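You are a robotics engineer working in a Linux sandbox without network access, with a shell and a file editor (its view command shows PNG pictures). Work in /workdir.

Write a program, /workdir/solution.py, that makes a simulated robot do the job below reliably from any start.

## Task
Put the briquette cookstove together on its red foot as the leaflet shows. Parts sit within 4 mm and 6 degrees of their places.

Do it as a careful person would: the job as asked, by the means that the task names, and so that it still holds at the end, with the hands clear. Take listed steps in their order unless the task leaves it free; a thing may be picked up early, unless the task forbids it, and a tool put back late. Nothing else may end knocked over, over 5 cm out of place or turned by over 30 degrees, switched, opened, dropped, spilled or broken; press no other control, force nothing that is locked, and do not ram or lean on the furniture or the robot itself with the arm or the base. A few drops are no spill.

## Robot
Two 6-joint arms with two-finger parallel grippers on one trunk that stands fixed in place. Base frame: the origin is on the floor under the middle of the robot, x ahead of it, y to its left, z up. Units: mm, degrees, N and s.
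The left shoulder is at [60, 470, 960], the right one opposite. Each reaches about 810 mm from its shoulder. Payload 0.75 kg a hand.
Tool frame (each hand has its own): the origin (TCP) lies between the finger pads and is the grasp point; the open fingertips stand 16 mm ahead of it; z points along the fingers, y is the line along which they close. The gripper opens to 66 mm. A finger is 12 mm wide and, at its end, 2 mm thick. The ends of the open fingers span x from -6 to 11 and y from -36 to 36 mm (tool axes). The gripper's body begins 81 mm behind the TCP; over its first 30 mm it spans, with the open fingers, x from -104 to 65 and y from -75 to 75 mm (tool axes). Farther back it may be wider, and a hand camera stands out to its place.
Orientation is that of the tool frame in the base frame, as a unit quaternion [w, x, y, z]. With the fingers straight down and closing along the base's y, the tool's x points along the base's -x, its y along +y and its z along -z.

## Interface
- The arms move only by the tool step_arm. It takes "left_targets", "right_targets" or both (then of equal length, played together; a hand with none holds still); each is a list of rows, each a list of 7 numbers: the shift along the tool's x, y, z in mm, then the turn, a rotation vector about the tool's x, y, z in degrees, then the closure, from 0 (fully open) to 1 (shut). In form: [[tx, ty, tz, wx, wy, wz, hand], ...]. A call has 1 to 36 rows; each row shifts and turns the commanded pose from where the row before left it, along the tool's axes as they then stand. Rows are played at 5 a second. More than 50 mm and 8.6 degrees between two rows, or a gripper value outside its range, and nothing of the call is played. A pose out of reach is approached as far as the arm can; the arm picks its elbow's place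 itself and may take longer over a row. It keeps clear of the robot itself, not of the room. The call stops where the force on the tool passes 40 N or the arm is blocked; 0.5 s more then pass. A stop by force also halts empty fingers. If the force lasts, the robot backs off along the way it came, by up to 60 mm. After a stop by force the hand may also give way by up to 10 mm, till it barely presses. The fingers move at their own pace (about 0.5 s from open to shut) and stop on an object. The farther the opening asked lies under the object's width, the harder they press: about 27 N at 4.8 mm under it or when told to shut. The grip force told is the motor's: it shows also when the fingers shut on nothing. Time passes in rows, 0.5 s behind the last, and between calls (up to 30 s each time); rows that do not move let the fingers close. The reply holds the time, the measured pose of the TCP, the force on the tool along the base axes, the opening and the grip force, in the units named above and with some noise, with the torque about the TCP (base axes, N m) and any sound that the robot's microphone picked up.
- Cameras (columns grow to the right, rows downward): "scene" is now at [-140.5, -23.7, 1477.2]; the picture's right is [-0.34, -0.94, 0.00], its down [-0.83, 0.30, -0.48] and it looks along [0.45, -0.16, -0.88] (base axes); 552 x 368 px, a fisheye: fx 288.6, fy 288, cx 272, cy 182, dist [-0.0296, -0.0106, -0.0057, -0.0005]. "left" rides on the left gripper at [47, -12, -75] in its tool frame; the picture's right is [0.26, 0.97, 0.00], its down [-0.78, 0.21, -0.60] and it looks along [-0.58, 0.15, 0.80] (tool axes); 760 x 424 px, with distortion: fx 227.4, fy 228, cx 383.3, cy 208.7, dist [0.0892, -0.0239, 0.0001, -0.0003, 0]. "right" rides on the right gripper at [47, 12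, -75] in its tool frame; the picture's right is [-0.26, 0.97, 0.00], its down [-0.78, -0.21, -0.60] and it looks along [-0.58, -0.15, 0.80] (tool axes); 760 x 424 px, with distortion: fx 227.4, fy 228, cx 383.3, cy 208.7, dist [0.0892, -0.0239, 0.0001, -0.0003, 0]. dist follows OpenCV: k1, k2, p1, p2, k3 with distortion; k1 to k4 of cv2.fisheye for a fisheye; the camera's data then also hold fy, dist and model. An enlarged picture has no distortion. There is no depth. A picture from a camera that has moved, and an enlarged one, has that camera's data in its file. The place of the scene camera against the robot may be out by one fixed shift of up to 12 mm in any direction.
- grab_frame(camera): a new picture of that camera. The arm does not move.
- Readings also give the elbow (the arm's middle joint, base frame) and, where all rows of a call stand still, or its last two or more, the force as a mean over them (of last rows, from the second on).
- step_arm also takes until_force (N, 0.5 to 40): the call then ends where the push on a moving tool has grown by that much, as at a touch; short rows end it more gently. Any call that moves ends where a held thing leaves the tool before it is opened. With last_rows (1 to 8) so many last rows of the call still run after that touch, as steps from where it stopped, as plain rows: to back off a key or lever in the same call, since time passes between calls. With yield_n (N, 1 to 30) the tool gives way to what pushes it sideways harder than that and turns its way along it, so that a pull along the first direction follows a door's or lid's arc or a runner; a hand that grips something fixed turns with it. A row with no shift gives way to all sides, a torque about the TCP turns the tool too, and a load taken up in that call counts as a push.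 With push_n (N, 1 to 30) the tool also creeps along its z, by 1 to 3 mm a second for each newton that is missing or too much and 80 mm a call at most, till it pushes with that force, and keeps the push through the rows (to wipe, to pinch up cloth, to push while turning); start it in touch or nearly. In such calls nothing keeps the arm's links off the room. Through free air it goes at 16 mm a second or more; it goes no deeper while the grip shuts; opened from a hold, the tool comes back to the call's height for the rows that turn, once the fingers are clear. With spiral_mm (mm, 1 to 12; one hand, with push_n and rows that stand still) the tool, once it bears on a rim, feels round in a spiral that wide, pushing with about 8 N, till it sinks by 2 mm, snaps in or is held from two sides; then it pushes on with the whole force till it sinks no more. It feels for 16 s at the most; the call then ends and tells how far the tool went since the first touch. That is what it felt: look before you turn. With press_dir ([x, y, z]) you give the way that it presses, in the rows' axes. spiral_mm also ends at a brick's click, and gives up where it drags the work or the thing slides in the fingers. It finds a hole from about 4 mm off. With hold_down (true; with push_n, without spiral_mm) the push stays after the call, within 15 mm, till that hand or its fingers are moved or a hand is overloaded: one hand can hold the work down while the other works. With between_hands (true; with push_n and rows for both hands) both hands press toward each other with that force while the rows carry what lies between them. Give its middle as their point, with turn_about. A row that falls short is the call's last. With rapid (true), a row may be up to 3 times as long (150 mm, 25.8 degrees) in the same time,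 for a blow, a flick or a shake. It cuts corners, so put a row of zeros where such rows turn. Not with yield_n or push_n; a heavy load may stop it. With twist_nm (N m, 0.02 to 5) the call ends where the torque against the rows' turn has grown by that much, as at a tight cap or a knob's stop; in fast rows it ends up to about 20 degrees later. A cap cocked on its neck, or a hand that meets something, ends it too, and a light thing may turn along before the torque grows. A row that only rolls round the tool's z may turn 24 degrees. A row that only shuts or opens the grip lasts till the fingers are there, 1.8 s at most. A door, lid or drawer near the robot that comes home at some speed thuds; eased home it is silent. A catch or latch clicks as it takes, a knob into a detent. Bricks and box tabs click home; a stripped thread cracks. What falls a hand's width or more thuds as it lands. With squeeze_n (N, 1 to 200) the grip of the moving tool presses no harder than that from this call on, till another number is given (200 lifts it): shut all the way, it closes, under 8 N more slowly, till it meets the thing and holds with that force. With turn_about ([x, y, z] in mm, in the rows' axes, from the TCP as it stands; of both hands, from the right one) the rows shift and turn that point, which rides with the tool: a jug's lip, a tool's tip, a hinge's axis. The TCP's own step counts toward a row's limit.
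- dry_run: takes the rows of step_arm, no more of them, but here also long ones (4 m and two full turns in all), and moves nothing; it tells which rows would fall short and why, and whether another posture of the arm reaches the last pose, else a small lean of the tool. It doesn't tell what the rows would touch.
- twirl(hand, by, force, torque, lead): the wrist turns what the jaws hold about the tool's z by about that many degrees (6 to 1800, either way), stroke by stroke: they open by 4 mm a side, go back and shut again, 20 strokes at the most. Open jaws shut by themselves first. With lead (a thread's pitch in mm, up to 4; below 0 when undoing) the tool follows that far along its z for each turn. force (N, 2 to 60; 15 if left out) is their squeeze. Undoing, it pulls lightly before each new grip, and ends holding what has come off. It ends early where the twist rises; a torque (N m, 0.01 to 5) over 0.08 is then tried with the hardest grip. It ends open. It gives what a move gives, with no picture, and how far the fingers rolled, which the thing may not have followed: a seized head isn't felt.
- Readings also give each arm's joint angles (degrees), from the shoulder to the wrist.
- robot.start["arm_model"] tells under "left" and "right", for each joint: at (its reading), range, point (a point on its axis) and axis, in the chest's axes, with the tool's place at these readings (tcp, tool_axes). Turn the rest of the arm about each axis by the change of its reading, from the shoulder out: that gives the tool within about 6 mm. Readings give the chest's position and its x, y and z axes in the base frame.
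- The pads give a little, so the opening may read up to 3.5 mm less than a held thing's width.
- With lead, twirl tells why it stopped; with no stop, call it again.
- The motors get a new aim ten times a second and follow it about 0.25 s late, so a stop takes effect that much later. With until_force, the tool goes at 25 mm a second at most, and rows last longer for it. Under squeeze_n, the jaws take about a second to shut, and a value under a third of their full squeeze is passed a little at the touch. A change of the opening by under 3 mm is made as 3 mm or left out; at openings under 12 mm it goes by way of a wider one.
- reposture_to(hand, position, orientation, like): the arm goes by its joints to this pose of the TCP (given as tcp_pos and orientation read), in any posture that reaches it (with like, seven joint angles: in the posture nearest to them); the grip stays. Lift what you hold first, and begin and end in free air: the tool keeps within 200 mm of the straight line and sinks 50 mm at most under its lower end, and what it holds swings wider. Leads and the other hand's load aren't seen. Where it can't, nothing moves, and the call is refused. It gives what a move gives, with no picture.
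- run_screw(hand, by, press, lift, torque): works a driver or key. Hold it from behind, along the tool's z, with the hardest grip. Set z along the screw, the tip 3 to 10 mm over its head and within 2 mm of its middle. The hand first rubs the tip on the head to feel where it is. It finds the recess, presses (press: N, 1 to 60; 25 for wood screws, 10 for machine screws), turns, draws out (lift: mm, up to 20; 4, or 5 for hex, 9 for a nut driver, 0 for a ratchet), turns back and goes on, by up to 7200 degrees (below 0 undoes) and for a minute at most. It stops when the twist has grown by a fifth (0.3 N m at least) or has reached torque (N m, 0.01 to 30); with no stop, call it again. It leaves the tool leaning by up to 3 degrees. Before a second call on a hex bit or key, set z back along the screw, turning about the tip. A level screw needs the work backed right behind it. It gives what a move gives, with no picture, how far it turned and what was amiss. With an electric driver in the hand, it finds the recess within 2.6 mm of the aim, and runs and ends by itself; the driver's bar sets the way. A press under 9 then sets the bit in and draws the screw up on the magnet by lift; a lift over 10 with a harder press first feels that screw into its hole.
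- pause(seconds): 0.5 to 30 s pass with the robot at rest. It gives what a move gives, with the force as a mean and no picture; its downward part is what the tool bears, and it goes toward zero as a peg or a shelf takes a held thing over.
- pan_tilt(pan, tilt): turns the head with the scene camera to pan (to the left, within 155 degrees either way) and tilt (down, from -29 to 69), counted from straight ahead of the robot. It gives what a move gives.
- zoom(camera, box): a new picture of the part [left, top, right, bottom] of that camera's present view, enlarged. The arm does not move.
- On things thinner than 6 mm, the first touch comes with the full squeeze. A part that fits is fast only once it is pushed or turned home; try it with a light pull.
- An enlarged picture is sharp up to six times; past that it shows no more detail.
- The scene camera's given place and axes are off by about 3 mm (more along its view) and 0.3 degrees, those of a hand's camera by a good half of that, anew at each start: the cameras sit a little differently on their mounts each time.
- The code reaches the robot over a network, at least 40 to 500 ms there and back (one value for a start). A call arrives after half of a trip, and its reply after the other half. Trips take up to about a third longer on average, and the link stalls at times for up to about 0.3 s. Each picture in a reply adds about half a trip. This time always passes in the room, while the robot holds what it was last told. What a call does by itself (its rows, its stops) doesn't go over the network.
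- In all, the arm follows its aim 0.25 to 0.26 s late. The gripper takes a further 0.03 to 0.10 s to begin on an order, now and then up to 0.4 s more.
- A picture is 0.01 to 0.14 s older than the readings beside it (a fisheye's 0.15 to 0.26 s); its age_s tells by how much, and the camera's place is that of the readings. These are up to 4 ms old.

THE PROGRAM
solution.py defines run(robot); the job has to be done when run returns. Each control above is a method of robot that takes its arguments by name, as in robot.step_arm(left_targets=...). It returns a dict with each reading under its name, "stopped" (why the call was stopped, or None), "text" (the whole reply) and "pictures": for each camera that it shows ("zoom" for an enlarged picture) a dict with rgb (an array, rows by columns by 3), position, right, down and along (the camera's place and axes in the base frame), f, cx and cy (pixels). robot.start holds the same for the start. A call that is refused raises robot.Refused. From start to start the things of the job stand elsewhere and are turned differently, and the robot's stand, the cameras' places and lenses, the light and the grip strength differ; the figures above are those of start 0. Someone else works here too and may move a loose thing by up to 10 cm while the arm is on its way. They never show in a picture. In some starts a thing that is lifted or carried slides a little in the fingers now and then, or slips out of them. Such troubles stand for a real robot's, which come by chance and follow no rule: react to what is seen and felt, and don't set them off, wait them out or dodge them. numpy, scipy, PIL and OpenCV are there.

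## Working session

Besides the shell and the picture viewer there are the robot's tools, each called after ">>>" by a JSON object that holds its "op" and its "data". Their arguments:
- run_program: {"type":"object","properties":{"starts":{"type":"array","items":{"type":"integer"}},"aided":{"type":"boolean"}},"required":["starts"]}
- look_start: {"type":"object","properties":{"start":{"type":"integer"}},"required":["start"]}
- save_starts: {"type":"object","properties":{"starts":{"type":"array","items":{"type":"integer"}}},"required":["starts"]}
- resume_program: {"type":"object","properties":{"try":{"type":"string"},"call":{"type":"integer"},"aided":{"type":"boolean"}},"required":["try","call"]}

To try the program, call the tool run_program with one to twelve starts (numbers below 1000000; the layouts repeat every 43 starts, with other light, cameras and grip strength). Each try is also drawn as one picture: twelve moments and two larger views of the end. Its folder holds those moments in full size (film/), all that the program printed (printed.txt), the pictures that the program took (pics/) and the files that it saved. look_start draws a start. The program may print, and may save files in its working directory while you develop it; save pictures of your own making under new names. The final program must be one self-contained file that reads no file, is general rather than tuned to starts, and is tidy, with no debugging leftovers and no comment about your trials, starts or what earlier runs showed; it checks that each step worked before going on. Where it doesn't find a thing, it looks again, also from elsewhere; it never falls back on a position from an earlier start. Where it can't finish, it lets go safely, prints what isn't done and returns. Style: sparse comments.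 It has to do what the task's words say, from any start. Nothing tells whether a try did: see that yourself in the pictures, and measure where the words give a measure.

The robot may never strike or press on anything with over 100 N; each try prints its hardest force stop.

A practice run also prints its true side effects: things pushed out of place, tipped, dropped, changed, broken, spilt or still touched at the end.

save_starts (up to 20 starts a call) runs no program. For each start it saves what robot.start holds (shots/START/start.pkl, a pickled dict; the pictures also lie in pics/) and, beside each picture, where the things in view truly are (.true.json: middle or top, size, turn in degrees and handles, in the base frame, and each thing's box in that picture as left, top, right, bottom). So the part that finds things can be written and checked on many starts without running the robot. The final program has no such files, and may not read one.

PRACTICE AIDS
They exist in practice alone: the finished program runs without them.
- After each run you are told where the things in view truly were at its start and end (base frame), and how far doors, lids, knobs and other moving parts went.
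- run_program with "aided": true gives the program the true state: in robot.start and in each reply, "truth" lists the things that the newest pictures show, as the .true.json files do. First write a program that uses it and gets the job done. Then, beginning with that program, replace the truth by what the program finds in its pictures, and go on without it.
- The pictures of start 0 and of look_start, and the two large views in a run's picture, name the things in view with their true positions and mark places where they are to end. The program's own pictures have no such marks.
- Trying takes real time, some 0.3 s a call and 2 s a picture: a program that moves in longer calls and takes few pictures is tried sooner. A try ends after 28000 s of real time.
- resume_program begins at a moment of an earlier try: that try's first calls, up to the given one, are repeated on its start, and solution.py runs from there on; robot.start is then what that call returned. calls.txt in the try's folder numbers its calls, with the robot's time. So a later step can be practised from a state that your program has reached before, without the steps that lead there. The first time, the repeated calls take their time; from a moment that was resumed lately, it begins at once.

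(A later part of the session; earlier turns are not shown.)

```bash
cd /workdir && ls && wc -l src/*.py dev/hook.py && cat mk.sh && cat src/a_geom.py src/b_shapes.py
```

```text
bak
dev
lay.py
mk.sh
pics
runs
shots
solution.py
src
src_old
start0
   98 src/a_geom.py
  201 src/b_shapes.py
  385 src/c_vision.py
   49 src/d_table.py
  224 src/e_arm.py
  384 src/f_bench.py
  555 src/g_job.py
   95 dev/hook.py
 1991 total
#!/bin/bash
cd /workdir; cat src/[a-y]_*.py > solution.py
[ "$1" = final ] || cat dev/hook.py $@ >> solution.py
python -c "import ast;ast.parse(open('/workdir/solution.py').read())"
"""Assembles the ring briquette cookstove: all parts are located by fitting their edges in the cameras' pictures."""
from collections import Counter, namedtuple
from contextlib import suppress
from itertools import product

import cv2
import numpy as np
from scipy.linalg import eigh
from scipy.spatial import ConvexHull
from scipy.spatial.transform import Rotation

TABLE = 740.0
UP = np.array([0.0, 0.0, 1.0])


# ---------------------------------------------------------------- geometry

def rotvec(v):
    return cv2.Rodrigues(np.asarray(v, float).reshape(3, 1))[0]


def turn_of(R):
    return Rotation.from_matrix(R).as_rotvec()


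def rot_z(deg):
    c, s = np.cos(np.radians(deg)), np.sin(np.radians(deg))
    return np.array([[c, -s, 0], [s, c, 0], [0, 0, 1.0]])


def rot_y(deg):
    c, s = np.cos(np.radians(deg)), np.sin(np.radians(deg))
    return np.array([[c, 0, s], [0, 1.0, 0], [-s, 0, c]])


def pose(R=None, p=(0, 0, 0)):
    T = np.eye(4)
    T[:3, 3] = p
    if R is not None:
        T[:3, :3] = R
    return T


def flat(x, y, z, yaw=0.0):
    return pose(rot_z(yaw), (x, y, z))


def inv(T):
    return pose(T[:3, :3].T, -T[:3, :3].T @ T[:3, 3])


def screw(d):
    return pose(rotvec(np.radians(d[3:])), d[:3])


def unscrew(T):
    return np.r_[T[:3, 3], np.degrees(turn_of(T[:3, :3]))]


def adjoint(T):
    R = T[:3, :3]
    return np.block([[R, np.radians(np.cross(T[:3, 3], R.T).T)], [np.zeros((3, 3)), R]])


def apply(T, P):
    return np.asarray(P, float) @ T[:3, :3].T + T[:3, 3]


def shifted(T, d):
    return pose(T[:3, :3], T[:3, 3] + d)


def yaw_of(T):
    return np.degrees(np.arctan2(T[1, 0] - T[0, 1], T[0, 0] + T[1, 1]))


def lean_of(T):
    return np.degrees(np.arccos(np.clip(T[2, 2], -1, 1)))


def bearing(d):
    return np.degrees(np.arctan2(d[1], d[0]))


def polar(r, deg, z=0.0):
    return np.array([r * np.cos(np.radians(deg)), r * np.sin(np.radians(deg)), z])


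def wrap(deg, period=360.0):
    return (deg + period / 2) % period - period / 2


def unit(v):
    return v / (np.linalg.norm(v, axis=-1, keepdims=True) + 1e-12)


def norm(v):
    return np.linalg.norm(v, axis=-1)


# ---------------------------------------------------------------- shapes of the parts

BARE, BLACK, RED, WOOD, CLAY, BRASS, STEEL, ROBOT = range(8)
# Brightness, red over green and green over blue of each material, as logarithms against the table's.
TINT = np.array([[0, 0, 0], [-1.2, -0.07, -0.2], [-0.85, 0.55, -0.15], [-0.4, 0.2, 0.25], [-0.3, 0.2, 0.08],
                 [-0.5, 0.2, 0.6], [-0.15, -0.03, -0.1], [-1.4, -0.07, -0.2]])
CHANNELS = np.array([1.0, 1.6, 1.3])


class Shape:
    """Solids (tubes along z, convex blocks) with the edges that a camera can see on them. Rough ones have a margin."""

    def __init__(self, material, margin=0.0):
        self.material, self.margin = material, margin
        self.tubes, self.blocks, self.rings, self.lines, self.walls = [], [], [], [], []
        self.corners, self.bore = np.zeros((0, 3)), 0

    def tube(self, outer, inner, z0, z1, at=(0, 0), material=None, rings=None, wall=True):
        self.tubes.append((at[0], at[1], outer, inner, z0, z1, self.material if material is None else material))
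        self.bore = max(self.bore, inner * (not any(at)))
        if rings is None:
            rings = [(outer, z0), (outer, z1)] + ([(inner, z1)] if inner else [])
        self.rings += [(at[0], at[1], r, z) for r, z in rings]
        if wall:
            self.walls.append((at[0], at[1], outer, z0, z1))
        return self.enclose([polar(outer * 1.05, a, z) + [at[0], at[1], 0] for a in range(0, 360, 30) for z in (z0, z1)])

    def block(self, points, material=None):
        planes = np.unique(ConvexHull(points).equations.round(4), axis=0)
        self.blocks.append((planes, self.material if material is None else material))
        return self.enclose(points)

    def box(self, size, z0, z1, T=np.eye(4)):
        x, y = size[0] / 2, size[1] / 2
        low, high = (apply(T, [(x, y, z), (-x, y, z), (-x, -y, z), (x, -y, z)]) for z in (z0, z1))
        self.lines += list(zip(low, high))
        return self.loop(low).loop(high).block(np.vstack([low, high]))

    def slot(self, size, z, T):
        x, y = size[0] / 2, size[1] / 2
        return self.loop(apply(T, [(x, y, z), (-x, y, z), (-x, -y, z), (x, -y, z)]))

    def loop(self, points):
        points = np.array(points, float)
        self.lines += list(zip(points, np.roll(points, 1, 0)))
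        return self

    def enclose(self, points):
        self.corners = np.vstack([self.corners, points])
        self.centre = (self.corners.min(0) + self.corners.max(0)) / 2
        self.radius = norm(self.corners - self.centre).max()
        return self

    def edges(self, eye, gap):
        """Points along the edges and outlines as seen from eye, and their tangents."""
        P, D = [], []
        for x, y, r, z in self.rings:
            n = max(10, int(2 * np.pi * r / gap))
            a = (np.arange(n) + 0.5) * 2 * np.pi / n
            P.append(np.c_[x + r * np.cos(a), y + r * np.sin(a), np.full(n, z)])
            D.append(np.c_[-np.sin(a), np.cos(a), np.zeros(n)])
        lines = list(self.lines)
        for x, y, r, z0, z1 in self.walls:
            d = eye[:2] - (x, y)
            if norm(d) > r * 1.02:
                for side in (1, -1):
                    p = polar(r, bearing(d) + side * np.degrees(np.arccos(r / norm(d)))) + [x, y, 0]
                    lines.append((p + z0 * UP, p + z1 * UP))
        for a, b in lines:
            n = max(1, int(norm(b - a) / gap))
            P.append(a + (b - a) * ((np.arange(n) + 0.5) / n)[:, None])
            D.append(np.tile(unit(b - a), (n, 1)))
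        return np.vstack(P), np.vstack(D)

    def cast(self, eye, rays, swell=0.0):
        """Where along each ray it first meets the shape (swollen by so much), and the material there."""
        best, what = np.full(len(rays), np.inf), np.zeros(len(rays), int)

        def meet(t0, t1, material):
            t = np.where((t0 < t1) & (t0 > 0), t0, np.inf)
            what[t < best] = material
            np.minimum(best, t, out=best)

        dz = np.where(np.abs(rays[:, 2]) < 1e-9, 1e-9, rays[:, 2])
        aa = rays[:, 0] ** 2 + rays[:, 1] ** 2 + 1e-12
        for x, y, outer, inner, z0, z1, material in self.tubes:
            o, grow = eye[:2] - (x, y), self.margin if material == ROBOT else swell
            mid = -(rays[:, :2] @ o) / aa
            miss = o @ o - mid ** 2 * aa
            half = np.sqrt(np.maximum((outer + grow) ** 2 - miss, 0) / aa)
            za, zb = (z0 - grow - eye[2]) / dz, (z1 + grow - eye[2]) / dz
            t0, t1 = np.maximum(np.minimum(za, zb), mid - half), np.minimum(np.maximum(za, zb), mid + half)
            if inner > max(grow, 0):
                hole = np.sqrt(np.maximum((inner - grow) ** 2 - miss, 0) / aa)
                meet(t0, np.minimum(t1, mid - hole), material)
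                t0 = np.maximum(t0, mid + hole)
            meet(t0, t1, material)
        for planes, material in self.blocks:
            slope, grow = rays @ planes[:, :3].T, self.margin if material == ROBOT else swell
            slope[np.abs(slope) < 1e-9] = 1e-9
            t = (grow - planes[:, 3] - planes[:, :3] @ eye) / slope
            meet(np.where(slope < 0, t, -np.inf).max(1), np.where(slope > 0, t, np.inf).min(1), material)
        return best, what

    def distance(self, P):
        best = np.full(len(P), np.inf)
        for x, y, outer, inner, z0, z1, _ in self.tubes:
            r = np.hypot(P[:, 0] - x, P[:, 1] - y)
            a = np.maximum(r - outer, inner - r) if inner else r - outer
            b = np.maximum(z0 - P[:, 2], P[:, 2] - z1)
            best = np.minimum(best, np.where((a > 0) & (b > 0), np.hypot(a, b), np.maximum(a, b)))
        for planes, _ in self.blocks:
            best = np.minimum(best, (P @ planes[:, :3].T + planes[:, 3]).max(1))
        return best

    def skin(self, gap):
        """Points spread over the surface."""
        axes = [np.arange(a - gap / 4, b + gap, gap) for a, b in zip(self.corners.min(0), self.corners.max(0))]
        P = np.stack(np.meshgrid(*axes), -1).reshape(-1, 3)
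        P = P[np.abs(self.distance(P)) < 0.6 * gap]
        for _ in range(3):
            d = self.distance(P)
            P = P - d[:, None] * unit(np.stack([self.distance(P + 0.01 * e) - d for e in np.eye(3)], 1))
        return P


THIRDS = (0, 120, 240)
SOCKET_RADIUS, SLOT_RADIUS, RACK_PITCH = 60.2, 40.0, 48.0


def make_shapes():
    foot = Shape(RED).tube(80, 0, 0, 14.4, rings=[(80, 0.5), (80, 13.3)])
    foot.tube(34.1, 30.3, 14, 17.6, material=BLACK, rings=[(34.1, 14.7), (34.1, 17.5), (30.3, 16.8), (30.3, 15.3)], wall=False)
    grate = Shape(BLACK).tube(52, 0, 0, 5, wall=False).tube(45, 39.5, 15, 18, rings=[], wall=False)
    grate.tube(46.4, 38.1, 5, 15.7, rings=[(46.4, 5), (46.4, 15.7), (38.1, 15.4), (38.1, 5)])
    ring = Shape(BLACK).tube(45.6, 40, 0, 8.5, rings=[(45.6, 0)], wall=False)
    ring.tube(56, 18, 8.5, 13.1, rings=[(56, 8.5), (56, 13.1)]).tube(22, 18, 13.1, 31)
    for a in THIRDS:
        at = polar(SOCKET_RADIUS, a)
        foot.tube(11, 6.3, 14, 32, at, BLACK, rings=[(11, 14.7), (11, 32), (6.1, 31.3)])
        grate.tube(11.4, 4.7, 0, 4.6, at)
        T = pose(rot_z(a), polar(SLOT_RADIUS, a))
        ring.box((26.6, 12.4), 13.1, 26, T).slot((22.5, 6.4), 25.3, T)
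    rest = Shape(STEEL)
    half = [(10.1, 0), (10.1, 18.5), (21, 30.3), (21, 39.7)]
    outline = np.array(half + [(-x, z) for x, z in half[::-1]])
    faces = [np.c_[outline[:, 0], np.full(8, y), outline[:, 1]] for y in (-3, 3)]
    rest.loop(faces[0]).loop(faces[1]).lines.extend(zip(*faces))
    rest.block(np.vstack([f[1:7] for f in faces])).block(np.vstack([f[[0, 1, 6, 7]] for f in faces]))
    pillar = Shape(BRASS).tube(5.8, 0, 0, 50.7).tube(3.7, 0, 50.7, 62.3, rings=[])
    pillar.tube(2.6, 0, 62.3, 64, rings=[(2.5, 64)], wall=False)
    block = Shape(WOOD).box((55, 150), 0, 26)
    holder = Shape(WOOD).box((55, 150), 0, 10)
    for k in (-1, 0, 1):
        block.rings.append((0, k * RACK_PITCH, 7, 26))
        holder.box((32, 17.5), 10, 22, flat(0, k * RACK_PITCH, 0))
    shapes = dict(
        foot=foot, grate=grate, ring=ring, rest=rest, block=block, holder=holder,
        cup=Shape(STEEL).tube(29, 26.2, 0, 22).tube(27, 0, 0, 3, rings=[], wall=False),
        pillar=pillar,
        liner=Shape(CLAY).tube(37, 29, 0, 72),
        jacket=Shape(STEEL).tube(50, 47, 0, 100))
    for shape in shapes.values():
        shape.points = shape.skin(np.clip(shape.radius / 9, 4, 8))
    return shapes


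def section(z, x0, x1, y0, y1):
    return [(x, y, z) for x in (x0, x1) for y in (y0, y1)]


TIP = np.array([3.3, 0, 17.2])


def make_finger(side):
    """Only the pointed end is true to shape; it shows as a black part does."""
    end, neck, *stem = (np.multiply(section(*cut), (1, side, 1)) for cut in (
        (TIP[2], TIP[0] - 5, TIP[0] + 5, -0.1, 1.5), (-35, -20.3, 18.1, 5, 25.8),
        (-37, -20, 17, 6.5, 26), (-47, -25, 26, 7.5, 33), (-54, -26, 24.5, 8.2, 33), (-59, -23, 18, 8.7, 33),
        (-60, -23, 18, 8.7, 31), (-81, -23, 18, 8.7, 31)))
    finger = Shape(BLACK, 2.0).block(np.vstack([end, neck])).loop(end[[0, 1, 3, 2]])
    finger.lines += zip(end, neck)
    finger.points = np.vstack([end, neck, finger.skin(4), Shape(ROBOT).block(np.vstack(stem[:4])).skin(9)])
    return finger.block(np.vstack(stem[:4]), ROBOT).block(np.vstack(stem[4:]), ROBOT)


def make_palm(side):
    palm = Shape(ROBOT, 8.0)
    for z0, z1, *rest in ((-81, -113, -24, 24, -78, 78), (-113, -220, -30, 30, -30, 30), (-88, -140, -106, -58, -23, 23),
                          (-115, -145, -60, -30, -15, 15), (-72, -100, 42, 67, *sorted((-side * 2, -side * 26)))):
        palm.block(np.array(section(z0, *rest) + section(z1, *rest)))
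    palm.points = np.vstack([palm.corners, palm.skin(16)])
    return palm


def make_link(length, radius):
    link = Shape(ROBOT, 12.0).tube(radius, 0, -20, length + 20)
    link.points = link.skin(30)
    return link
```

```bash
cd /workdir && cat src/c_vision.py
```

```text
# ---------------------------------------------------------------- pictures and pose fitting

class Node:
    """A frame that rides on its parent, with or without a shape."""

    def __init__(self, name, T=np.eye(4), parent=None, shape=None):
        self.name, self.T, self.parent, self.shape = name, T.copy(), parent, shape
        self.at = None

    def world(self):
        return self.parent.world() @ self.T if self.parent else self.T

    def rides_on(self, other):
        return self is other or (self.parent is not None and self.parent.rides_on(other))

    def nudge(self, d):
        self.T = self.T @ screw(d)


class Belief:
    """The joint covariance of all that is estimated. A frame counts six: mm and degrees about its own axes."""

    def __init__(self):
        self.cov, self.items = np.zeros((0, 0)), []

    def add(self, item, spread):
        item.at = slice(len(self.cov), len(self.cov) + len(spread))
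        self.cov = np.pad(self.cov, (0, len(spread)))
        self.items.append(item)
        self.loosen(item, spread)
        return item

    def loosen(self, item, spread, frame=None):
        root = np.diag(spread) if frame is None else adjoint(inv(item.world()) @ frame) * spread
        self.cov[item.at, item.at] += root @ root.T

    def stir(self, node, shift, turn):
        """Allows for a slide and a turn on the level."""
        self.loosen(node, (shift, shift, 0, 0, 0, turn), pose(p=apply(node.world(), node.shape.centre)))

    def reset(self, node, T, parent, spread=(0,) * 6):
        node.T, node.parent = T.copy(), parent
        self.cov[node.at] = self.cov[:, node.at] = 0
        self.loosen(node, spread)

    def twist(self, node, frame):
        """How the node moves with each estimated quantity, told in the given frame."""
        G = np.zeros((6, len(self.cov)))
        while node:
            if node.at:
                G[:, node.at] += adjoint(inv(frame) @ node.world())
            node = node.parent
        return G

    def between(self, node, other, frame=None):
        frame = node.world() if frame is None else frame
        return self.twist(node, frame) - self.twist(other, frame)

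    def spread(self, node, other):
        G = self.between(node, other)
        return np.sqrt(np.maximum(np.diag(G @ self.cov @ G.T), 0))

    def replace(self, node, G):
        self.cov[node.at] = G @ self.cov
        self.cov[:, node.at] = self.cov @ G.T

    def attach(self, node, parent):
        self.replace(node, self.between(node, parent))
        node.T, node.parent = inv(parent.world()) @ node.world() if parent else node.world(), parent

    def state(self):
        return self.cov.copy(), [dict(vars(item)) for item in self.items]

    def restore(self, state):
        self.cov = state[0].copy()
        for item, values in zip(self.items, state[1]):
            vars(item).update(values)

    def nudge(self, x):
        for item in self.items:
            item.nudge(x[item.at])


def camera_pose(pic):
    u, _, v = np.linalg.svd(np.c_[pic['right'], pic['down'], pic['along']])
    return pose(u @ v, pic['position'])


class View:
    """A picture and the frame of the camera that took it."""

    def __init__(self, pic, camera):
        self.pic, self.camera, self.f = pic, camera, pic['f']
        self.size = np.array(pic['rgb'].shape[1::-1])
        c = np.log(cv2.GaussianBlur(pic['rgb'].astype(np.float32), (0, 0), 0.7) + 14)
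        self.tint = np.dstack([c.mean(2), c[..., 0] - c[..., 1], c[..., 1] - c[..., 2]]) * np.float32(CHANNELS)
        self.blurs = {}

    def blurred(self, blur):
        """The colours, and the way that the edges run (as doubled angles), both spread by so many pixels."""
        if blur not in self.blurs:
            g = cv2.Sobel(self.tint, -1, 1, 0) / 4 + 1j * cv2.Sobel(self.tint, -1, 0, 1) / 4
            size = norm(g) + 1e-6
            ways = (g * g).sum(2) * np.tanh(size / 0.15) / size ** 2
            self.blurs[blur] = [cv2.GaussianBlur(image, (0, 0), 0.7 * blur) for image in (self.tint, np.dstack([ways.real, ways.imag]))]
        return self.blurs[blur]

    def pixels(self, X):
        pic = self.pic
        z = np.maximum(X[..., 2], 1e-3)
        a, b = X[..., 0] / z, X[..., 1] / z
        if pic.get('model') == 'fisheye':
            r = np.hypot(a, b) + 1e-9
            t = np.arctan(r)
            g = t * np.polyval([*pic['dist'][::-1], 1], t * t) / r
            a, b = a * g, b * g
        elif 'dist' in pic:
            k1, k2, p1, p2, k3 = pic['dist']
            r2 = np.minimum(a * a + b * b, 3.6)
            g = 1 + k1 * r2 + k2 * r2 ** 2 + k3 * r2 ** 3
            a, b = a * g + 2 * p1 * a * b + p2 * (r2 + 2 * a * a), b * g + p1 * (r2 + 2 * b * b) + 2 * p2 * a * b
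        return np.stack([pic['cx'] + self.f * a, pic['cy'] + pic.get('fy', self.f) * b], -1)

    def project(self, P):
        return self.pixels(apply(inv(self.camera.world()), P))

    def inside(self, uv, border=3):
        return ((uv > border) & (uv < self.size - 1 - border)).all(-1)

    def sample(self, uv, image=None):
        uv = uv.astype(np.float32)
        return cv2.remap(self.tint if image is None else image, uv[..., 0], uv[..., 1], cv2.INTER_LINEAR,
                         borderMode=cv2.BORDER_REPLICATE)


def first_hit(bodies, eye, rays, swell):
    best, what, who = np.full(len(rays), np.inf), np.zeros(len(rays), int), np.full(len(rays), None)
    for body in bodies:
        T = inv(body.world())
        o, d = apply(T, eye), rays @ T[:3, :3].T
        to = body.shape.centre - o
        near = np.flatnonzero(to @ to - np.maximum(d @ to, 0) ** 2 < (body.shape.radius + body.shape.margin + 1) ** 2)
        if len(near):
            t, material = body.shape.cast(o, d[near], swell)
            nearer = t < best[near]
            best[near[nearer]], what[near[nearer]], who[near[nearer]] = t[nearer], material[nearer], body
    return best, what, who


class Trace:
    """The edge points of one body that a view should show, with the change of colour expected across each."""

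    def __init__(self, view, body, others, count=260):
        self.view, self.body = view, body
        W, C, shape = body.world(), view.camera.world(), body.shape
        eye = C[:3, 3]
        self.scale = view.f / max(apply(inv(C), apply(W, shape.centre))[2], 0.5 * norm(apply(W, shape.centre) - eye))
        P, D = shape.edges(apply(inv(W), eye), max(3.0 / self.scale, shape.radius * 12 / count))
        X, along = apply(W, P), D @ W[:3, :3].T
        rays, depth = unit(X - eye), norm(X - eye)
        across = np.cross(rays, along)
        keep = view.inside(view.project(X)) & (rays @ C[:3, 2] > 0.4) & (norm(across) > 0.25)
        P, D, X, rays, depth, across = (a[keep] for a in (P, D, X, rays, depth, unit(across)))
        keep = first_hit(others, eye, rays, -0.35)[0] > depth - 0.5
        P, D, X, rays, depth, across = (a[keep] for a in (P, D, X, rays, depth, across))
        step = across * max(0.9, 1.2 / self.scale)
        sides = [first_hit(others, eye, unit(X + s * step - eye), 0.0) for s in (1, -1)]
        keep = np.all([(t > depth - np.where(who == body, 24, 7)) & (m != ROBOT) for t, m, who in sides], 0)
        ma, mb = sides[0][1], sides[1][1]
        self.P, self.D, self.across = P[keep], D[keep], (across @ W[:3, :3])[keep]
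        ma, mb = ma[keep], mb[keep]
        change = (TINT[ma] - TINT[mb]) * CHANNELS
        shaded = (np.minimum(ma, mb) == BARE) & (norm(self.P[:, :2]) < shape.bore + 0.5)
        self.signed = (norm(change) > 0.3) & ((ma != STEEL) & (mb != STEEL) | (norm(change) > 0.9)) & ~shaded
        self.change = unit(change)
        self.outline = (ma != mb) | (shape.material == STEEL)
        # Beside the table the background is unknown, and may be as dark as the part.
        ground = eye + rays[keep] * (TABLE - eye[2]) / np.minimum(rays[keep, 2:], -1e-3)
        murky = (ma + mb == BARE + BLACK) & ((ground[:, 0] < 390) | (np.abs(ground[:, 1]) > 750))
        self.owed = np.where(murky, 0.3, 1.0)
        self.place()

    def place(self):
        T = inv(self.view.camera.world()) @ self.body.world()
        self.X = apply(T, self.P)
        self.uv = self.view.pixels(self.X)
        self.t = unit(self.view.pixels(apply(T, self.P + 0.2 * self.D)) - self.uv)
        n = self.t[:, ::-1] * (1, -1)
        side = self.view.pixels(apply(T, self.P + 0.2 * self.across)) - self.uv
        self.n = n * np.where((n * side).sum(1) < 0, -1, 1)[:, None]

    def jacobian(self):
        """How each point moves in the picture as the body shifts and turns."""
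        R = self.view.camera.world()[:3, :3].T @ self.body.world()[:3, :3]
        slope = np.stack([self.view.pixels(self.X + 0.1 * e) - self.uv for e in R.T], 2) * 10
        return np.concatenate([slope, np.radians(np.cross(self.P[:, None], slope))], 2)

    def agreement(self, uv, blur):
        """For each of several placings of the points, how much of an edge the blurred picture has there."""
        tint, ways = self.view.blurred(blur)
        d, (x, y) = self.n[:, None] * 1.2 * blur, self.n.T
        signed = np.einsum('nkc,nc->nk', self.view.sample(uv + d, tint) - self.view.sample(uv - d, tint), self.change) / 0.3
        either = np.einsum('nkc,cn->nk', self.view.sample(uv, ways), [x * x - y * y, 2 * x * y]) * (0.5 + 0.6 * blur)
        return np.where(self.outline, 1.0, 0.4) @ np.tanh(np.where(self.signed[:, None], signed, either))

    def match(self, reach):
        """Finds the picture's edge along each normal, within reach pixels."""
        self.place()
        n = int(np.ceil(reach)) + 2
        s = np.arange(-n, n + 1.0)
        uv = self.uv[:, None] + s[:, None] * self.n[:, None]
        profile = sum(self.view.sample(uv + k * self.t[:, None]) for k in (-1.5, 0, 1.5)) / 3
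        g = profile[:, 2:] - profile[:, :-2]
        r = np.where(self.signed[:, None], np.einsum('nkc,nc->nk', g, self.change), norm(g))
        a, b, c, s = r[:, :-2], r[:, 1:-1], r[:, 2:], s[2:-2]
        worth = np.where((b >= a) & (b > c), np.sqrt(np.clip(b, 0, 0.6)), 0) * np.exp(-0.7 * (s / reach) ** 2)
        k = worth.argmax(1)
        i = np.arange(len(k))
        a, b, c = a[i, k], b[i, k], c[i, k]
        self.offset = s[k] + np.clip((a - c) / (2 * np.minimum(a - 2 * b + c, -1e-6)), -0.5, 0.5)
        self.strength = np.clip((b - 0.03) / 0.12, 0, 1) * (worth[i, k] > 0)
        self.found = self.uv + self.offset[:, None] * self.n

    def detail(self):
        """For each point, how clear an edge lies right on it."""
        close = max(1.5, 0.6 * self.scale)
        self.match(close)
        return self.strength * (np.abs(self.offset) < close)

    def confirmed(self, tolerance):
        """Which of the points have an edge close by."""
        close = max(1.2, tolerance * self.scale)
        self.match(close)
        return (np.abs(self.offset) < close) & (self.strength > 0.15)

    def leverage(self):
        """How far each point moves across its edge as the body shifts and turns."""
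        return np.einsum('nik,ni->nk', self.jacobian(), self.n)


def traces_of(views, bodies, others, count=260):
    traces = []
    for view in views:
        C = view.camera.world()
        for body in bodies:
            X = apply(inv(C) @ body.world(), body.shape.centre)
            slack = view.f * body.shape.radius / max(X[2], 1)
            if X[2] > 10 and view.inside(view.pixels(X), -slack):
                traces.append(Trace(view, body, others, count))
    return [t for t in traces if len(t.P) >= 4]


GOOD = 0.85
DICE = np.random.default_rng(0)


class Fit:
    """Moves what is believed, as far as its covariance allows, until the bodies' edges lie on those in the views."""

    def __init__(self, belief, views, bodies, others):
        self.belief, self.views, self.bodies, self.others = belief, views, bodies, others
        size, axes = np.linalg.eigh(belief.cov)
        self.root = axes[:, size > 1e-8] * np.sqrt(size[size > 1e-8])
        self.before = belief.state()
        self.x = np.zeros(self.root.shape[1])
        self.H = np.eye(len(self.x))
        self.traces, self.rivals, self.merit = [], [], 1.0

    def undo(self):
        self.after = self.belief.state()
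        self.belief.restore(self.before)
        return self

    def adopt(self):
        """Takes the fit over; the poorer it is, the more of the former doubt stays."""
        kept = np.clip((GOOD - self.merit) / 0.25, 0, 1) ** 2
        self.belief.restore(self.after)
        self.belief.cov = kept * self.before[0] + (1 - kept) * self.root @ np.linalg.solve(self.H, self.root.T)
        return self

    def move(self, dx):
        self.x = self.x + dx
        self.belief.nudge(self.root @ dx)
        return self

    def trace(self, count):
        self.traces = traces_of(self.views, self.bodies, self.others, count)
        for t in self.traces:
            t.G = self.belief.between(t.body, t.view.camera) @ self.root

    def step(self, reach):
        H, g = np.eye(len(self.x)), -self.x
        for t in self.traces:
            t.place()
            r = ((t.found - t.uv) * t.n).sum(1)
            gate = max(0.7 + reach / 3, 0.7 * reach * t.scale)
            noise = np.hypot(0.5, 0.25 * t.scale) * np.sqrt(1 + len(r) / 40)
            w = t.strength * np.where(t.outline, 1, 0.5) / (1 + (r / gate) ** 2) ** 2 / noise ** 2
            J = t.leverage()
            known = J.T @ (J * w[:, None])
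            damp = t.G.T @ np.linalg.inv(np.eye(6) + known * 0.12 ** 2)
            H, g = H + damp @ known @ t.G, g + damp @ J.T @ (w * r)
        self.H = H
        self.move(np.linalg.solve(H, g))

    def search(self, tries=2500, within=np.inf):
        """A search from blurred to sharp over what is believed possible, or within so many mm. Notes the runners-up."""
        self.trace(90)
        if not self.traces:
            return self
        Js = [t.jacobian() @ t.G for t in self.traces]
        count = sum(len(J) for J in Js)
        size, axes = np.linalg.eigh(sum(np.einsum('nik,nil->kl', J, J) / t.scale ** 2 for t, J in zip(self.traces, Js)) / count)
        axes = (axes / np.sqrt(1 + size / within ** 2))[:, size > min(0.1, 0.1 * size.max())]
        Js = [J @ axes for J in Js]
        swing = {v: np.sqrt(np.concatenate([(J ** 2).sum((1, 2)) for t, J in zip(self.traces, Js) if t.view is v]).mean())
                 for v in {t.view for t in self.traces}}
        x = DICE.normal(size=(tries, axes.shape[1])) * 1.3
        x[0] = 0
        for level in (0.16, 0.11, 0.075, 0.05, 0.03):
            score, H = 0, np.eye(x.shape[1])
            for t, J in zip(self.traces, Js):
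                blur = max(1, round(level * swing[t.view]))
                score = score + t.agreement((t.uv[..., None] + J @ x.T).transpose(0, 2, 1), blur) / count
                H += np.einsum('nik,nil->kl', J, J) * 3 / (count * blur ** 2)
            x, best = x[np.argsort(0.003 * ((self.x + x @ axes.T) ** 2).sum(1) - score)], []
            while len(x) and len(best) < tries // 60:
                best.append(x[0])
                x = x[((x - x[0]) @ H * (x - x[0])).sum(1) > 3]
            x = np.repeat(best, 24, 0)
            x = np.vstack([best, x + DICE.multivariate_normal(0 * x[0], np.linalg.inv(H), len(x))])
        self.rivals = [self.x + axes @ x for x in best[1:4]]
        return self.move(axes @ best[0])

    def refine(self, reaches=(4, 2.5, 1.5, 1)):
        """Reaches are in mm at the body."""
        for reach in reaches:
            self.trace(260)
            for _ in range(2):
                for t in self.traces:
                    t.match(max(1.6 + reach / 2, reach * t.scale))
                self.step(reach)
                self.step(reach)
        return self

    def support(self, body=None, tolerance=0.9, view=None):
        """The share of the outline that the pictures confirm, and the number of points behind it."""
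        good = count = 0
        for t in self.traces:
            if body in (None, t.body) and view in (None, t.view):
                seen = t.confirmed(tolerance)
                good, count = good + (seen & t.outline).sum(), count + np.maximum(seen, t.owed)[t.outline].sum()
        return good / max(count, 1), count

    def firmness(self, body):
        """The same share for that motion of the body which the pictures rule out the least."""
        sure = told = np.diag(np.repeat([1, np.radians(body.shape.radius) ** 2], 3))
        for t in self.traces:
            if t.body is body:
                good = t.confirmed(0.9)
                J = t.leverage() * (np.where(t.outline, 1, 0.5) * np.maximum(good, t.owed) ** 0.5)[:, None] / t.scale
                sure, told = sure + J[good].T @ J[good], told + J.T @ J
        return eigh(sure, told)[0][0]

    def judge(self, focus):
        """Rates the fit by how well the bodies in focus are seen, and sets it aside."""
        shares = {body: [self.support(body, view=view) for view in self.views] for body in focus}
        self.missed = [body for body in focus if not self.confirms(body) or any(s < 0.3 and n > 40 for s, n in shares[body])]
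        least = min(self.support(body)[0] - 0.8 * max(0.6 - self.firmness(body), 0) for body in focus)
        self.merit = (least + self.support()[0]) / 2 - 0.2 * bool(self.missed)
        return self.undo()

    def confirms(self, body):
        share, count = self.support(body)
        return share > 0.55 and count >= 10

    def refutes(self, body, tolerance=0.9):
        share, count = self.support(body, tolerance)
        return share < 0.45 and count >= 20


def better(fit, rival, margin=0.03):
    return rival if rival.merit > fit.merit + margin else fit
```

```bash
cd /workdir && cat src/d_table.py src/e_arm.py
```

```text
# ---------------------------------------------------------------- finding things on the table

class TableMap:
    """A picture laid flat on the table, as differences from the bare table's colour."""
    CELL = 4.0

    def __init__(self, view, solids):
        self.view = view
        self.xy = np.stack(np.meshgrid(np.arange(160, 860, self.CELL), np.arange(-760, 760, self.CELL), indexing='ij'), -1)
        x, y = self.xy.transpose(2, 0, 1)
        tint, seen = self.layer(0, solids)
        middle = seen & (x > 380) & (x < 720) & (np.abs(y) < 560)
        terms = np.stack([(x / 500) ** i * (y / 500) ** j for i in range(3) for j in range(3 - i)], -1)
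        self.bare = np.median(tint[middle], 0)
        for limit in (0.25, 0.15, 0.1):
            clean = middle & (norm(tint - self.bare) < limit)
            self.bare = terms @ np.linalg.lstsq(terms[clean], tint[clean], rcond=None)[0]
        self.clear = norm(tint - self.bare) < 0.25
        self.edge = x[(self.clear[:, np.abs(y[0]) < 450].mean(1) > 0.5).argmax(), 0] + 8

    def is_bare(self, spot, radius):
        return self.clear[norm(self.xy - spot) < radius].mean() > 0.9

    def layer(self, height, solids):
        """The colours at that height over the table, and where no known solid is in the line of sight."""
        P, eye = np.dstack([self.xy, np.full(self.xy.shape[:2], TABLE + height)]), self.view.camera.world()[:3, 3]
        uv, free = self.view.project(P), np.isinf(first_hit(solids, eye, unit(P - eye).reshape(-1, 3), 3.0)[0])
        return self.view.sample(uv), self.view.inside(uv) & free.reshape(P.shape[:2])

    def spots(self, material, radius, height, solids, edge, count=8):
        """The likeliest places of a thing of that colour and size."""
        tint, seen = self.layer(height, solids)
        change = ((tint - self.bare) * (seen & (self.xy[..., 0] > edge))[..., None]).astype(np.float32)
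        differs = np.minimum(norm(change) / 0.3, 1)
        n = int(radius / self.CELL) + 6
        r = np.hypot(*np.mgrid[-n:n + 1, -n:n + 1]) * self.CELL
        disc, around = r <= radius, (r > radius + 8) & (r < radius + 22)
        colour = cv2.filter2D(change, -1, disc / disc.sum())
        score = cv2.filter2D(differs, -1, disc / disc.sum() - 0.6 * around / around.sum())
        wanted = TINT[material] * CHANNELS
        score -= 0.3 * norm(colour - wanted) / norm(wanted).clip(0.7)
        found = []
        for _ in range(count):
            spot = self.xy[np.unravel_index(score.argmax(), score.shape)]
            score[norm(self.xy - spot) < max(radius, 30)] = -np.inf
            found.append(spot)
        return found


# ---------------------------------------------------------------- the arms

class Trouble(Exception):
    """A step that did not work out."""


UPPER, FORE, WRIST, BEND = 305.9, 300.0, 199.8, 11.23
LOWEST, HIGHEST = np.array([-170, -100, 24, -165, 14, -168]), np.array([170, 68, 170, 165, 120, 168])
PLAY = np.array([0.13, 1.2, 0.24, 0.1, 0.08, 0.1])
OFFSETS = np.array([1.3, 0.5, 0.5, 3.5, 2.5, 2, 7, 5, 2])
OPEN = 66.0


def tool(p, heading, tilt):
    """Fingers down, closing level, and leant by tilt so that they point towards the heading."""
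    return pose(rot_z(heading) @ rot_y(180 - tilt), p)


class Arm:
    """One arm. Its joint offsets and the shift of its base are learnt from what its camera sees."""

    def __init__(self, robot, belief, side):
        start = robot.start
        self.robot, self.belief, self.side, self.name = robot, belief, side, 'left' if side > 0 else 'right'
        self.shoulder = np.add(start['chest position'], (60, 470 * side, 0))
        self.error = np.zeros(9)
        belief.add(self, self.error)
        self.commanded = self.pose_in(start)
        self.q = self.inverse(self.commanded)
        self.hand = belief.add(Node('hand', self.commanded), (0.6, 0.6, 0.6, 0.2, 0.2, 0.2))
        self.distrust()
        self.mount = inv(self.commanded) @ camera_pose(start['pictures'][self.name])
        self.camera = belief.add(Node(self.name, self.mount, self.hand), (1.4, 1.4, 2.2, 0.25, 0.25, 0.25))
        self.shapes = make_finger(1), make_finger(-1), make_palm(side), make_link(FORE, 38), make_link(UPPER, 38)
        self.lag, self.heading = np.array([0, -0.7, 0.2, 0, -0.2, 0]), np.zeros(6)
        self.free_lag = self.lag
        self.opening = self.asked = start[self.name + '_opening']
        self.held = self.grip = self.taken = None

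    def nudge(self, d):
        self.error = self.error + d

    def distrust(self):
        """Allows for as much error in the joints and the base as an arm has before anything is learnt."""
        root = np.zeros((len(self.belief.cov), 9))
        root[self.at], root[self.hand.at] = np.diag(OFFSETS), self.sensitivity(self.q) * OFFSETS
        self.belief.cov += root @ root.T

    def pose_in(self, reply):
        w, x, y, z = reply[self.name + '_orientation']
        return pose(Rotation.from_quat([x, y, z, w]).as_matrix(), reply[self.name + '_tcp_pos'])

    def frames(self, q):
        upper = pose(rot_z(q[0]) @ rot_y(q[1] + BEND), self.shoulder)
        fore = pose(rot_z(q[0]) @ rot_y(q[1] + q[2]), apply(upper, UPPER * UP))
        R = fore[:3, :3] @ rot_z(q[3]) @ rot_y(q[4]) @ rot_z(q[5])
        return pose(R, apply(fore, FORE * UP) + WRIST * R[:, 2]), fore, upper

    def inverse(self, T):
        d = T[:3, 3] - WRIST * T[:3, 2] - self.shoulder
        span = norm(d)
        if not 20 < span < UPPER + FORE:
            return None
        rise = np.degrees(np.arctan2(norm(d[:2]), d[2]))
        upper = rise - np.degrees(np.arccos((UPPER ** 2 + span ** 2 - FORE ** 2) / (2 * UPPER * span)))
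        fore = rise + np.degrees(np.arccos((FORE ** 2 + span ** 2 - UPPER ** 2) / (2 * FORE * span)))
        M = (rot_z(bearing(d)) @ rot_y(fore)).T @ T[:3, :3]
        return np.array([bearing(d), upper - BEND, fore - upper + BEND, bearing(M[:, 2]), lean_of(M), bearing((-M[2, 0], M[2, 1]))])

    def model(self, q):
        return shifted(self.frames(q + self.error[:6])[0], self.error[6:])

    def sensitivity(self, q):
        back = inv(self.model(q))
        turns = [unscrew(back @ self.model(q + 0.1 * e)) * 10 for e in np.eye(6)]
        return np.c_[np.transpose(turns), np.vstack([back[:3, :3], np.zeros((3, 3))])]

    def joints_for(self, T):
        """The joint readings at which the hand is truly at T, or None."""
        residual = inv(self.model(self.q)) @ self.hand.T
        q = self.inverse(shifted(T @ inv(residual), -self.error[6:]))
        if q is not None:
            q = q - self.error[:6]
            if ((q > LOWEST) & (q < HIGHEST)).all():
                return q

    def strain(self, T):
        """How awkward the posture for T is: little when easy, infinite when out of reach."""
        q = self.joints_for(T)
        if q is None:
            return np.inf
        over = np.maximum([(52 - q[2]) / 14, (38 - q[4]) / 12, (abs(q[3]) - 50) / 40, (abs(q[5]) - 110) / 30, (q[2] - 150) / 10], 0)
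        return (over ** 2).sum() + (q[5] / 200) ** 2

    def bodies(self, T=None, opening=None):
        """The arm's own solids, as it is or as it would be at T."""
        q = self.q if T is None else self.joints_for(T)
        return self.bodies_at(q, self.hand if T is None else Node('hand', T), self.opening if opening is None else opening)

    def bodies_at(self, q, hand, opening):
        _, fore, upper = self.frames(q)
        frames = flat(0, opening / 2, 0), flat(0, -opening / 2, 0), np.eye(4), fore, upper
        return [Node(self.name, *body) for body in zip(frames, (hand, hand, hand, None, None), self.shapes)]

    def follow(self, reading):
        """Carries the hand's estimated pose over to a new reading."""
        q = self.inverse(reading)
        if q is None:
            raise Trouble('the %s arm is at full stretch' % self.name)
        old, new = self.model(self.q), self.model(q)
        step = unscrew(inv(old) @ new)
        way = norm(step[:3]) + 3 * norm(step[3:])
        kept = np.exp(-way / 200)
        G = kept * self.belief.twist(self.hand, self.hand.T)
        G[:, self.at] = self.sensitivity(q) - kept * self.sensitivity(self.q)
        self.belief.replace(self.hand, G)
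        self.belief.loosen(self.hand, np.repeat([0.8, 0.25], 3) * np.sqrt(1 - kept ** 2 + 0.03 * min(way, 2)))
        self.hand.T, self.q = new @ screw(kept * unscrew(inv(old) @ self.hand.T)), q

    def take(self, reply):
        self.follow(self.pose_in(reply))
        self.opening = reply[self.name + '_opening']
        self.force = np.array(reply[self.name + '_wrist_force'])

    def send(self, rows):
        closure = max(1 - self.asked / OPEN, 0.0)
        for i in range(0, len(rows), 36):
            batch = [[*map(float, row), closure] for row in rows[i:i + 36]]
            reply = self.robot.step_arm(**{self.name + '_targets': batch})
            self.take(reply)
            if reply['stopped']:
                self.commanded = self.pose_in(reply)
                raise Trouble('the %s arm was %s' % (self.name, reply['stopped']))

    def rows_to(self, T):
        step = unscrew(inv(self.commanded) @ T)
        n = int(max(norm(step[:3]) / 48, norm(step[3:]) / 8.4)) + 1
        self.commanded = T
        return [np.r_[rotvec(np.radians(step[3:]) * i / n).T @ step[:3], step[3:]] / n for i in range(n)]

    def play(self, way, pace=30.0):
        """Moves through the joint readings of way, pace mm a row, leading each joint by its play and its learnt lag."""
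        rows, q = [], self.q
        for goal in way:
            length = norm(self.model(goal)[:3, 3] - self.model(q)[:3, 3])
            n = int(max(length, 7 * np.abs(goal - q).max()) / pace) + 1
            self.heading = np.clip(self.heading + (goal - q) / 0.06, -1, 1)
            for point in np.linspace(q, goal, n + 1)[1:]:
                rows += self.rows_to(self.frames(point + self.lag + PLAY * self.heading)[0])
            q = goal
        self.send(rows + [np.zeros(6)])
        self.lag = self.lag + 0.7 * np.clip(q - self.q, -1.5, 1.5)

    def reach(self, T):
        q = self.joints_for(T)
        if q is None:
            raise Trouble('a place is out of the %s arm\'s reach' % self.name)
        return q

    def straight(self, T, pace=12.0):
        start = self.hand.T
        step = unscrew(inv(start) @ T)
        n = int(norm(step[:3]) / 15) + 1
        self.play([self.reach(start @ screw(step * (i + 1) / n)) for i in range(n)], pace)

    def lift(self, height):
        """Goes straight up, and on till the sag under a load is made good."""
        goal = shifted(self.hand.T, UP * height)
        for _ in range(3):
            self.straight(goal)
            if self.miss(goal)[2] > -7:
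                break
        self.free_lag = self.lag

    def ease(self, T, point=(0, 0, 0)):
        """A short step that brings a point of the hand to its place, sparing the shoulder a reversal through its play."""
        goal = self.reach(T)
        back = self.q[1] - goal[1]
        if 0 < back < 0.6:
            J = adjoint(inv(pose(T[:3, :3].T, point))) @ self.sensitivity(goal)[:, :6] * np.c_[[3, 3, 0.5, 1.5, 1.5, 1.5]]
            goal = goal + back * np.insert(np.linalg.lstsq(np.delete(J, 1, 1), -J[:, 1], rcond=None)[0], 1, 1)
        self.play([goal], 8.0)

    def miss(self, T, point=(0, 0, 0)):
        return apply(self.hand.T, point) - apply(T, point)

    def descend(self, T, tolerance, point=(0, 0, 0), stride=12.0):
        """Comes down to T in ever shorter steps, then corrects until the point is within tolerance."""
        for _ in range(int(self.miss(T, point)[2] / stride) + 5):
            height = self.miss(T, point)[2]
            self.ease(shifted(T, UP * (max(height - stride, height / 3) if height > 6 else 0)), point)
            if norm(self.miss(T, point) * (1, 1, 0.5)) < tolerance:
                return
            if self.force[2] > 18 and self.miss(T, point)[2] > max(height - 1, 3):
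                raise Trouble('the %s hand has come down on something' % self.name)

    def wiggle(self, radius):
        """Leads the hand once round a small level circle."""
        start = self.commanded
        way = [shifted(start, polar(radius, a)) for a in range(0, 361, 45)] + [start, start]
        self.send([row for T in way for row in self.rows_to(T)])

    def relax(self):
        """Takes off whatever push the hand bears on things with."""
        self.heading, self.lag = np.zeros(6), self.free_lag
        self.play([self.q])
        self.lag = self.free_lag

    def fingers(self, opening):
        self.asked = opening
        self.send([np.zeros(6)] * 3)

    def is_gripping(self):
        return max(self.grip.width - 4.5, 1.0) < self.opening < self.grip.width + 4

    def is_empty(self):
        return self.opening < 0.8

    def overlap(self):
        """The share of the pads' span that is still on the held part."""
        slid = apply(inv(self.held.T), TIP)[2] - apply(inv(self.taken), TIP)[2]
        return 1 - slid / (self.grip.top - self.grip.low)
```

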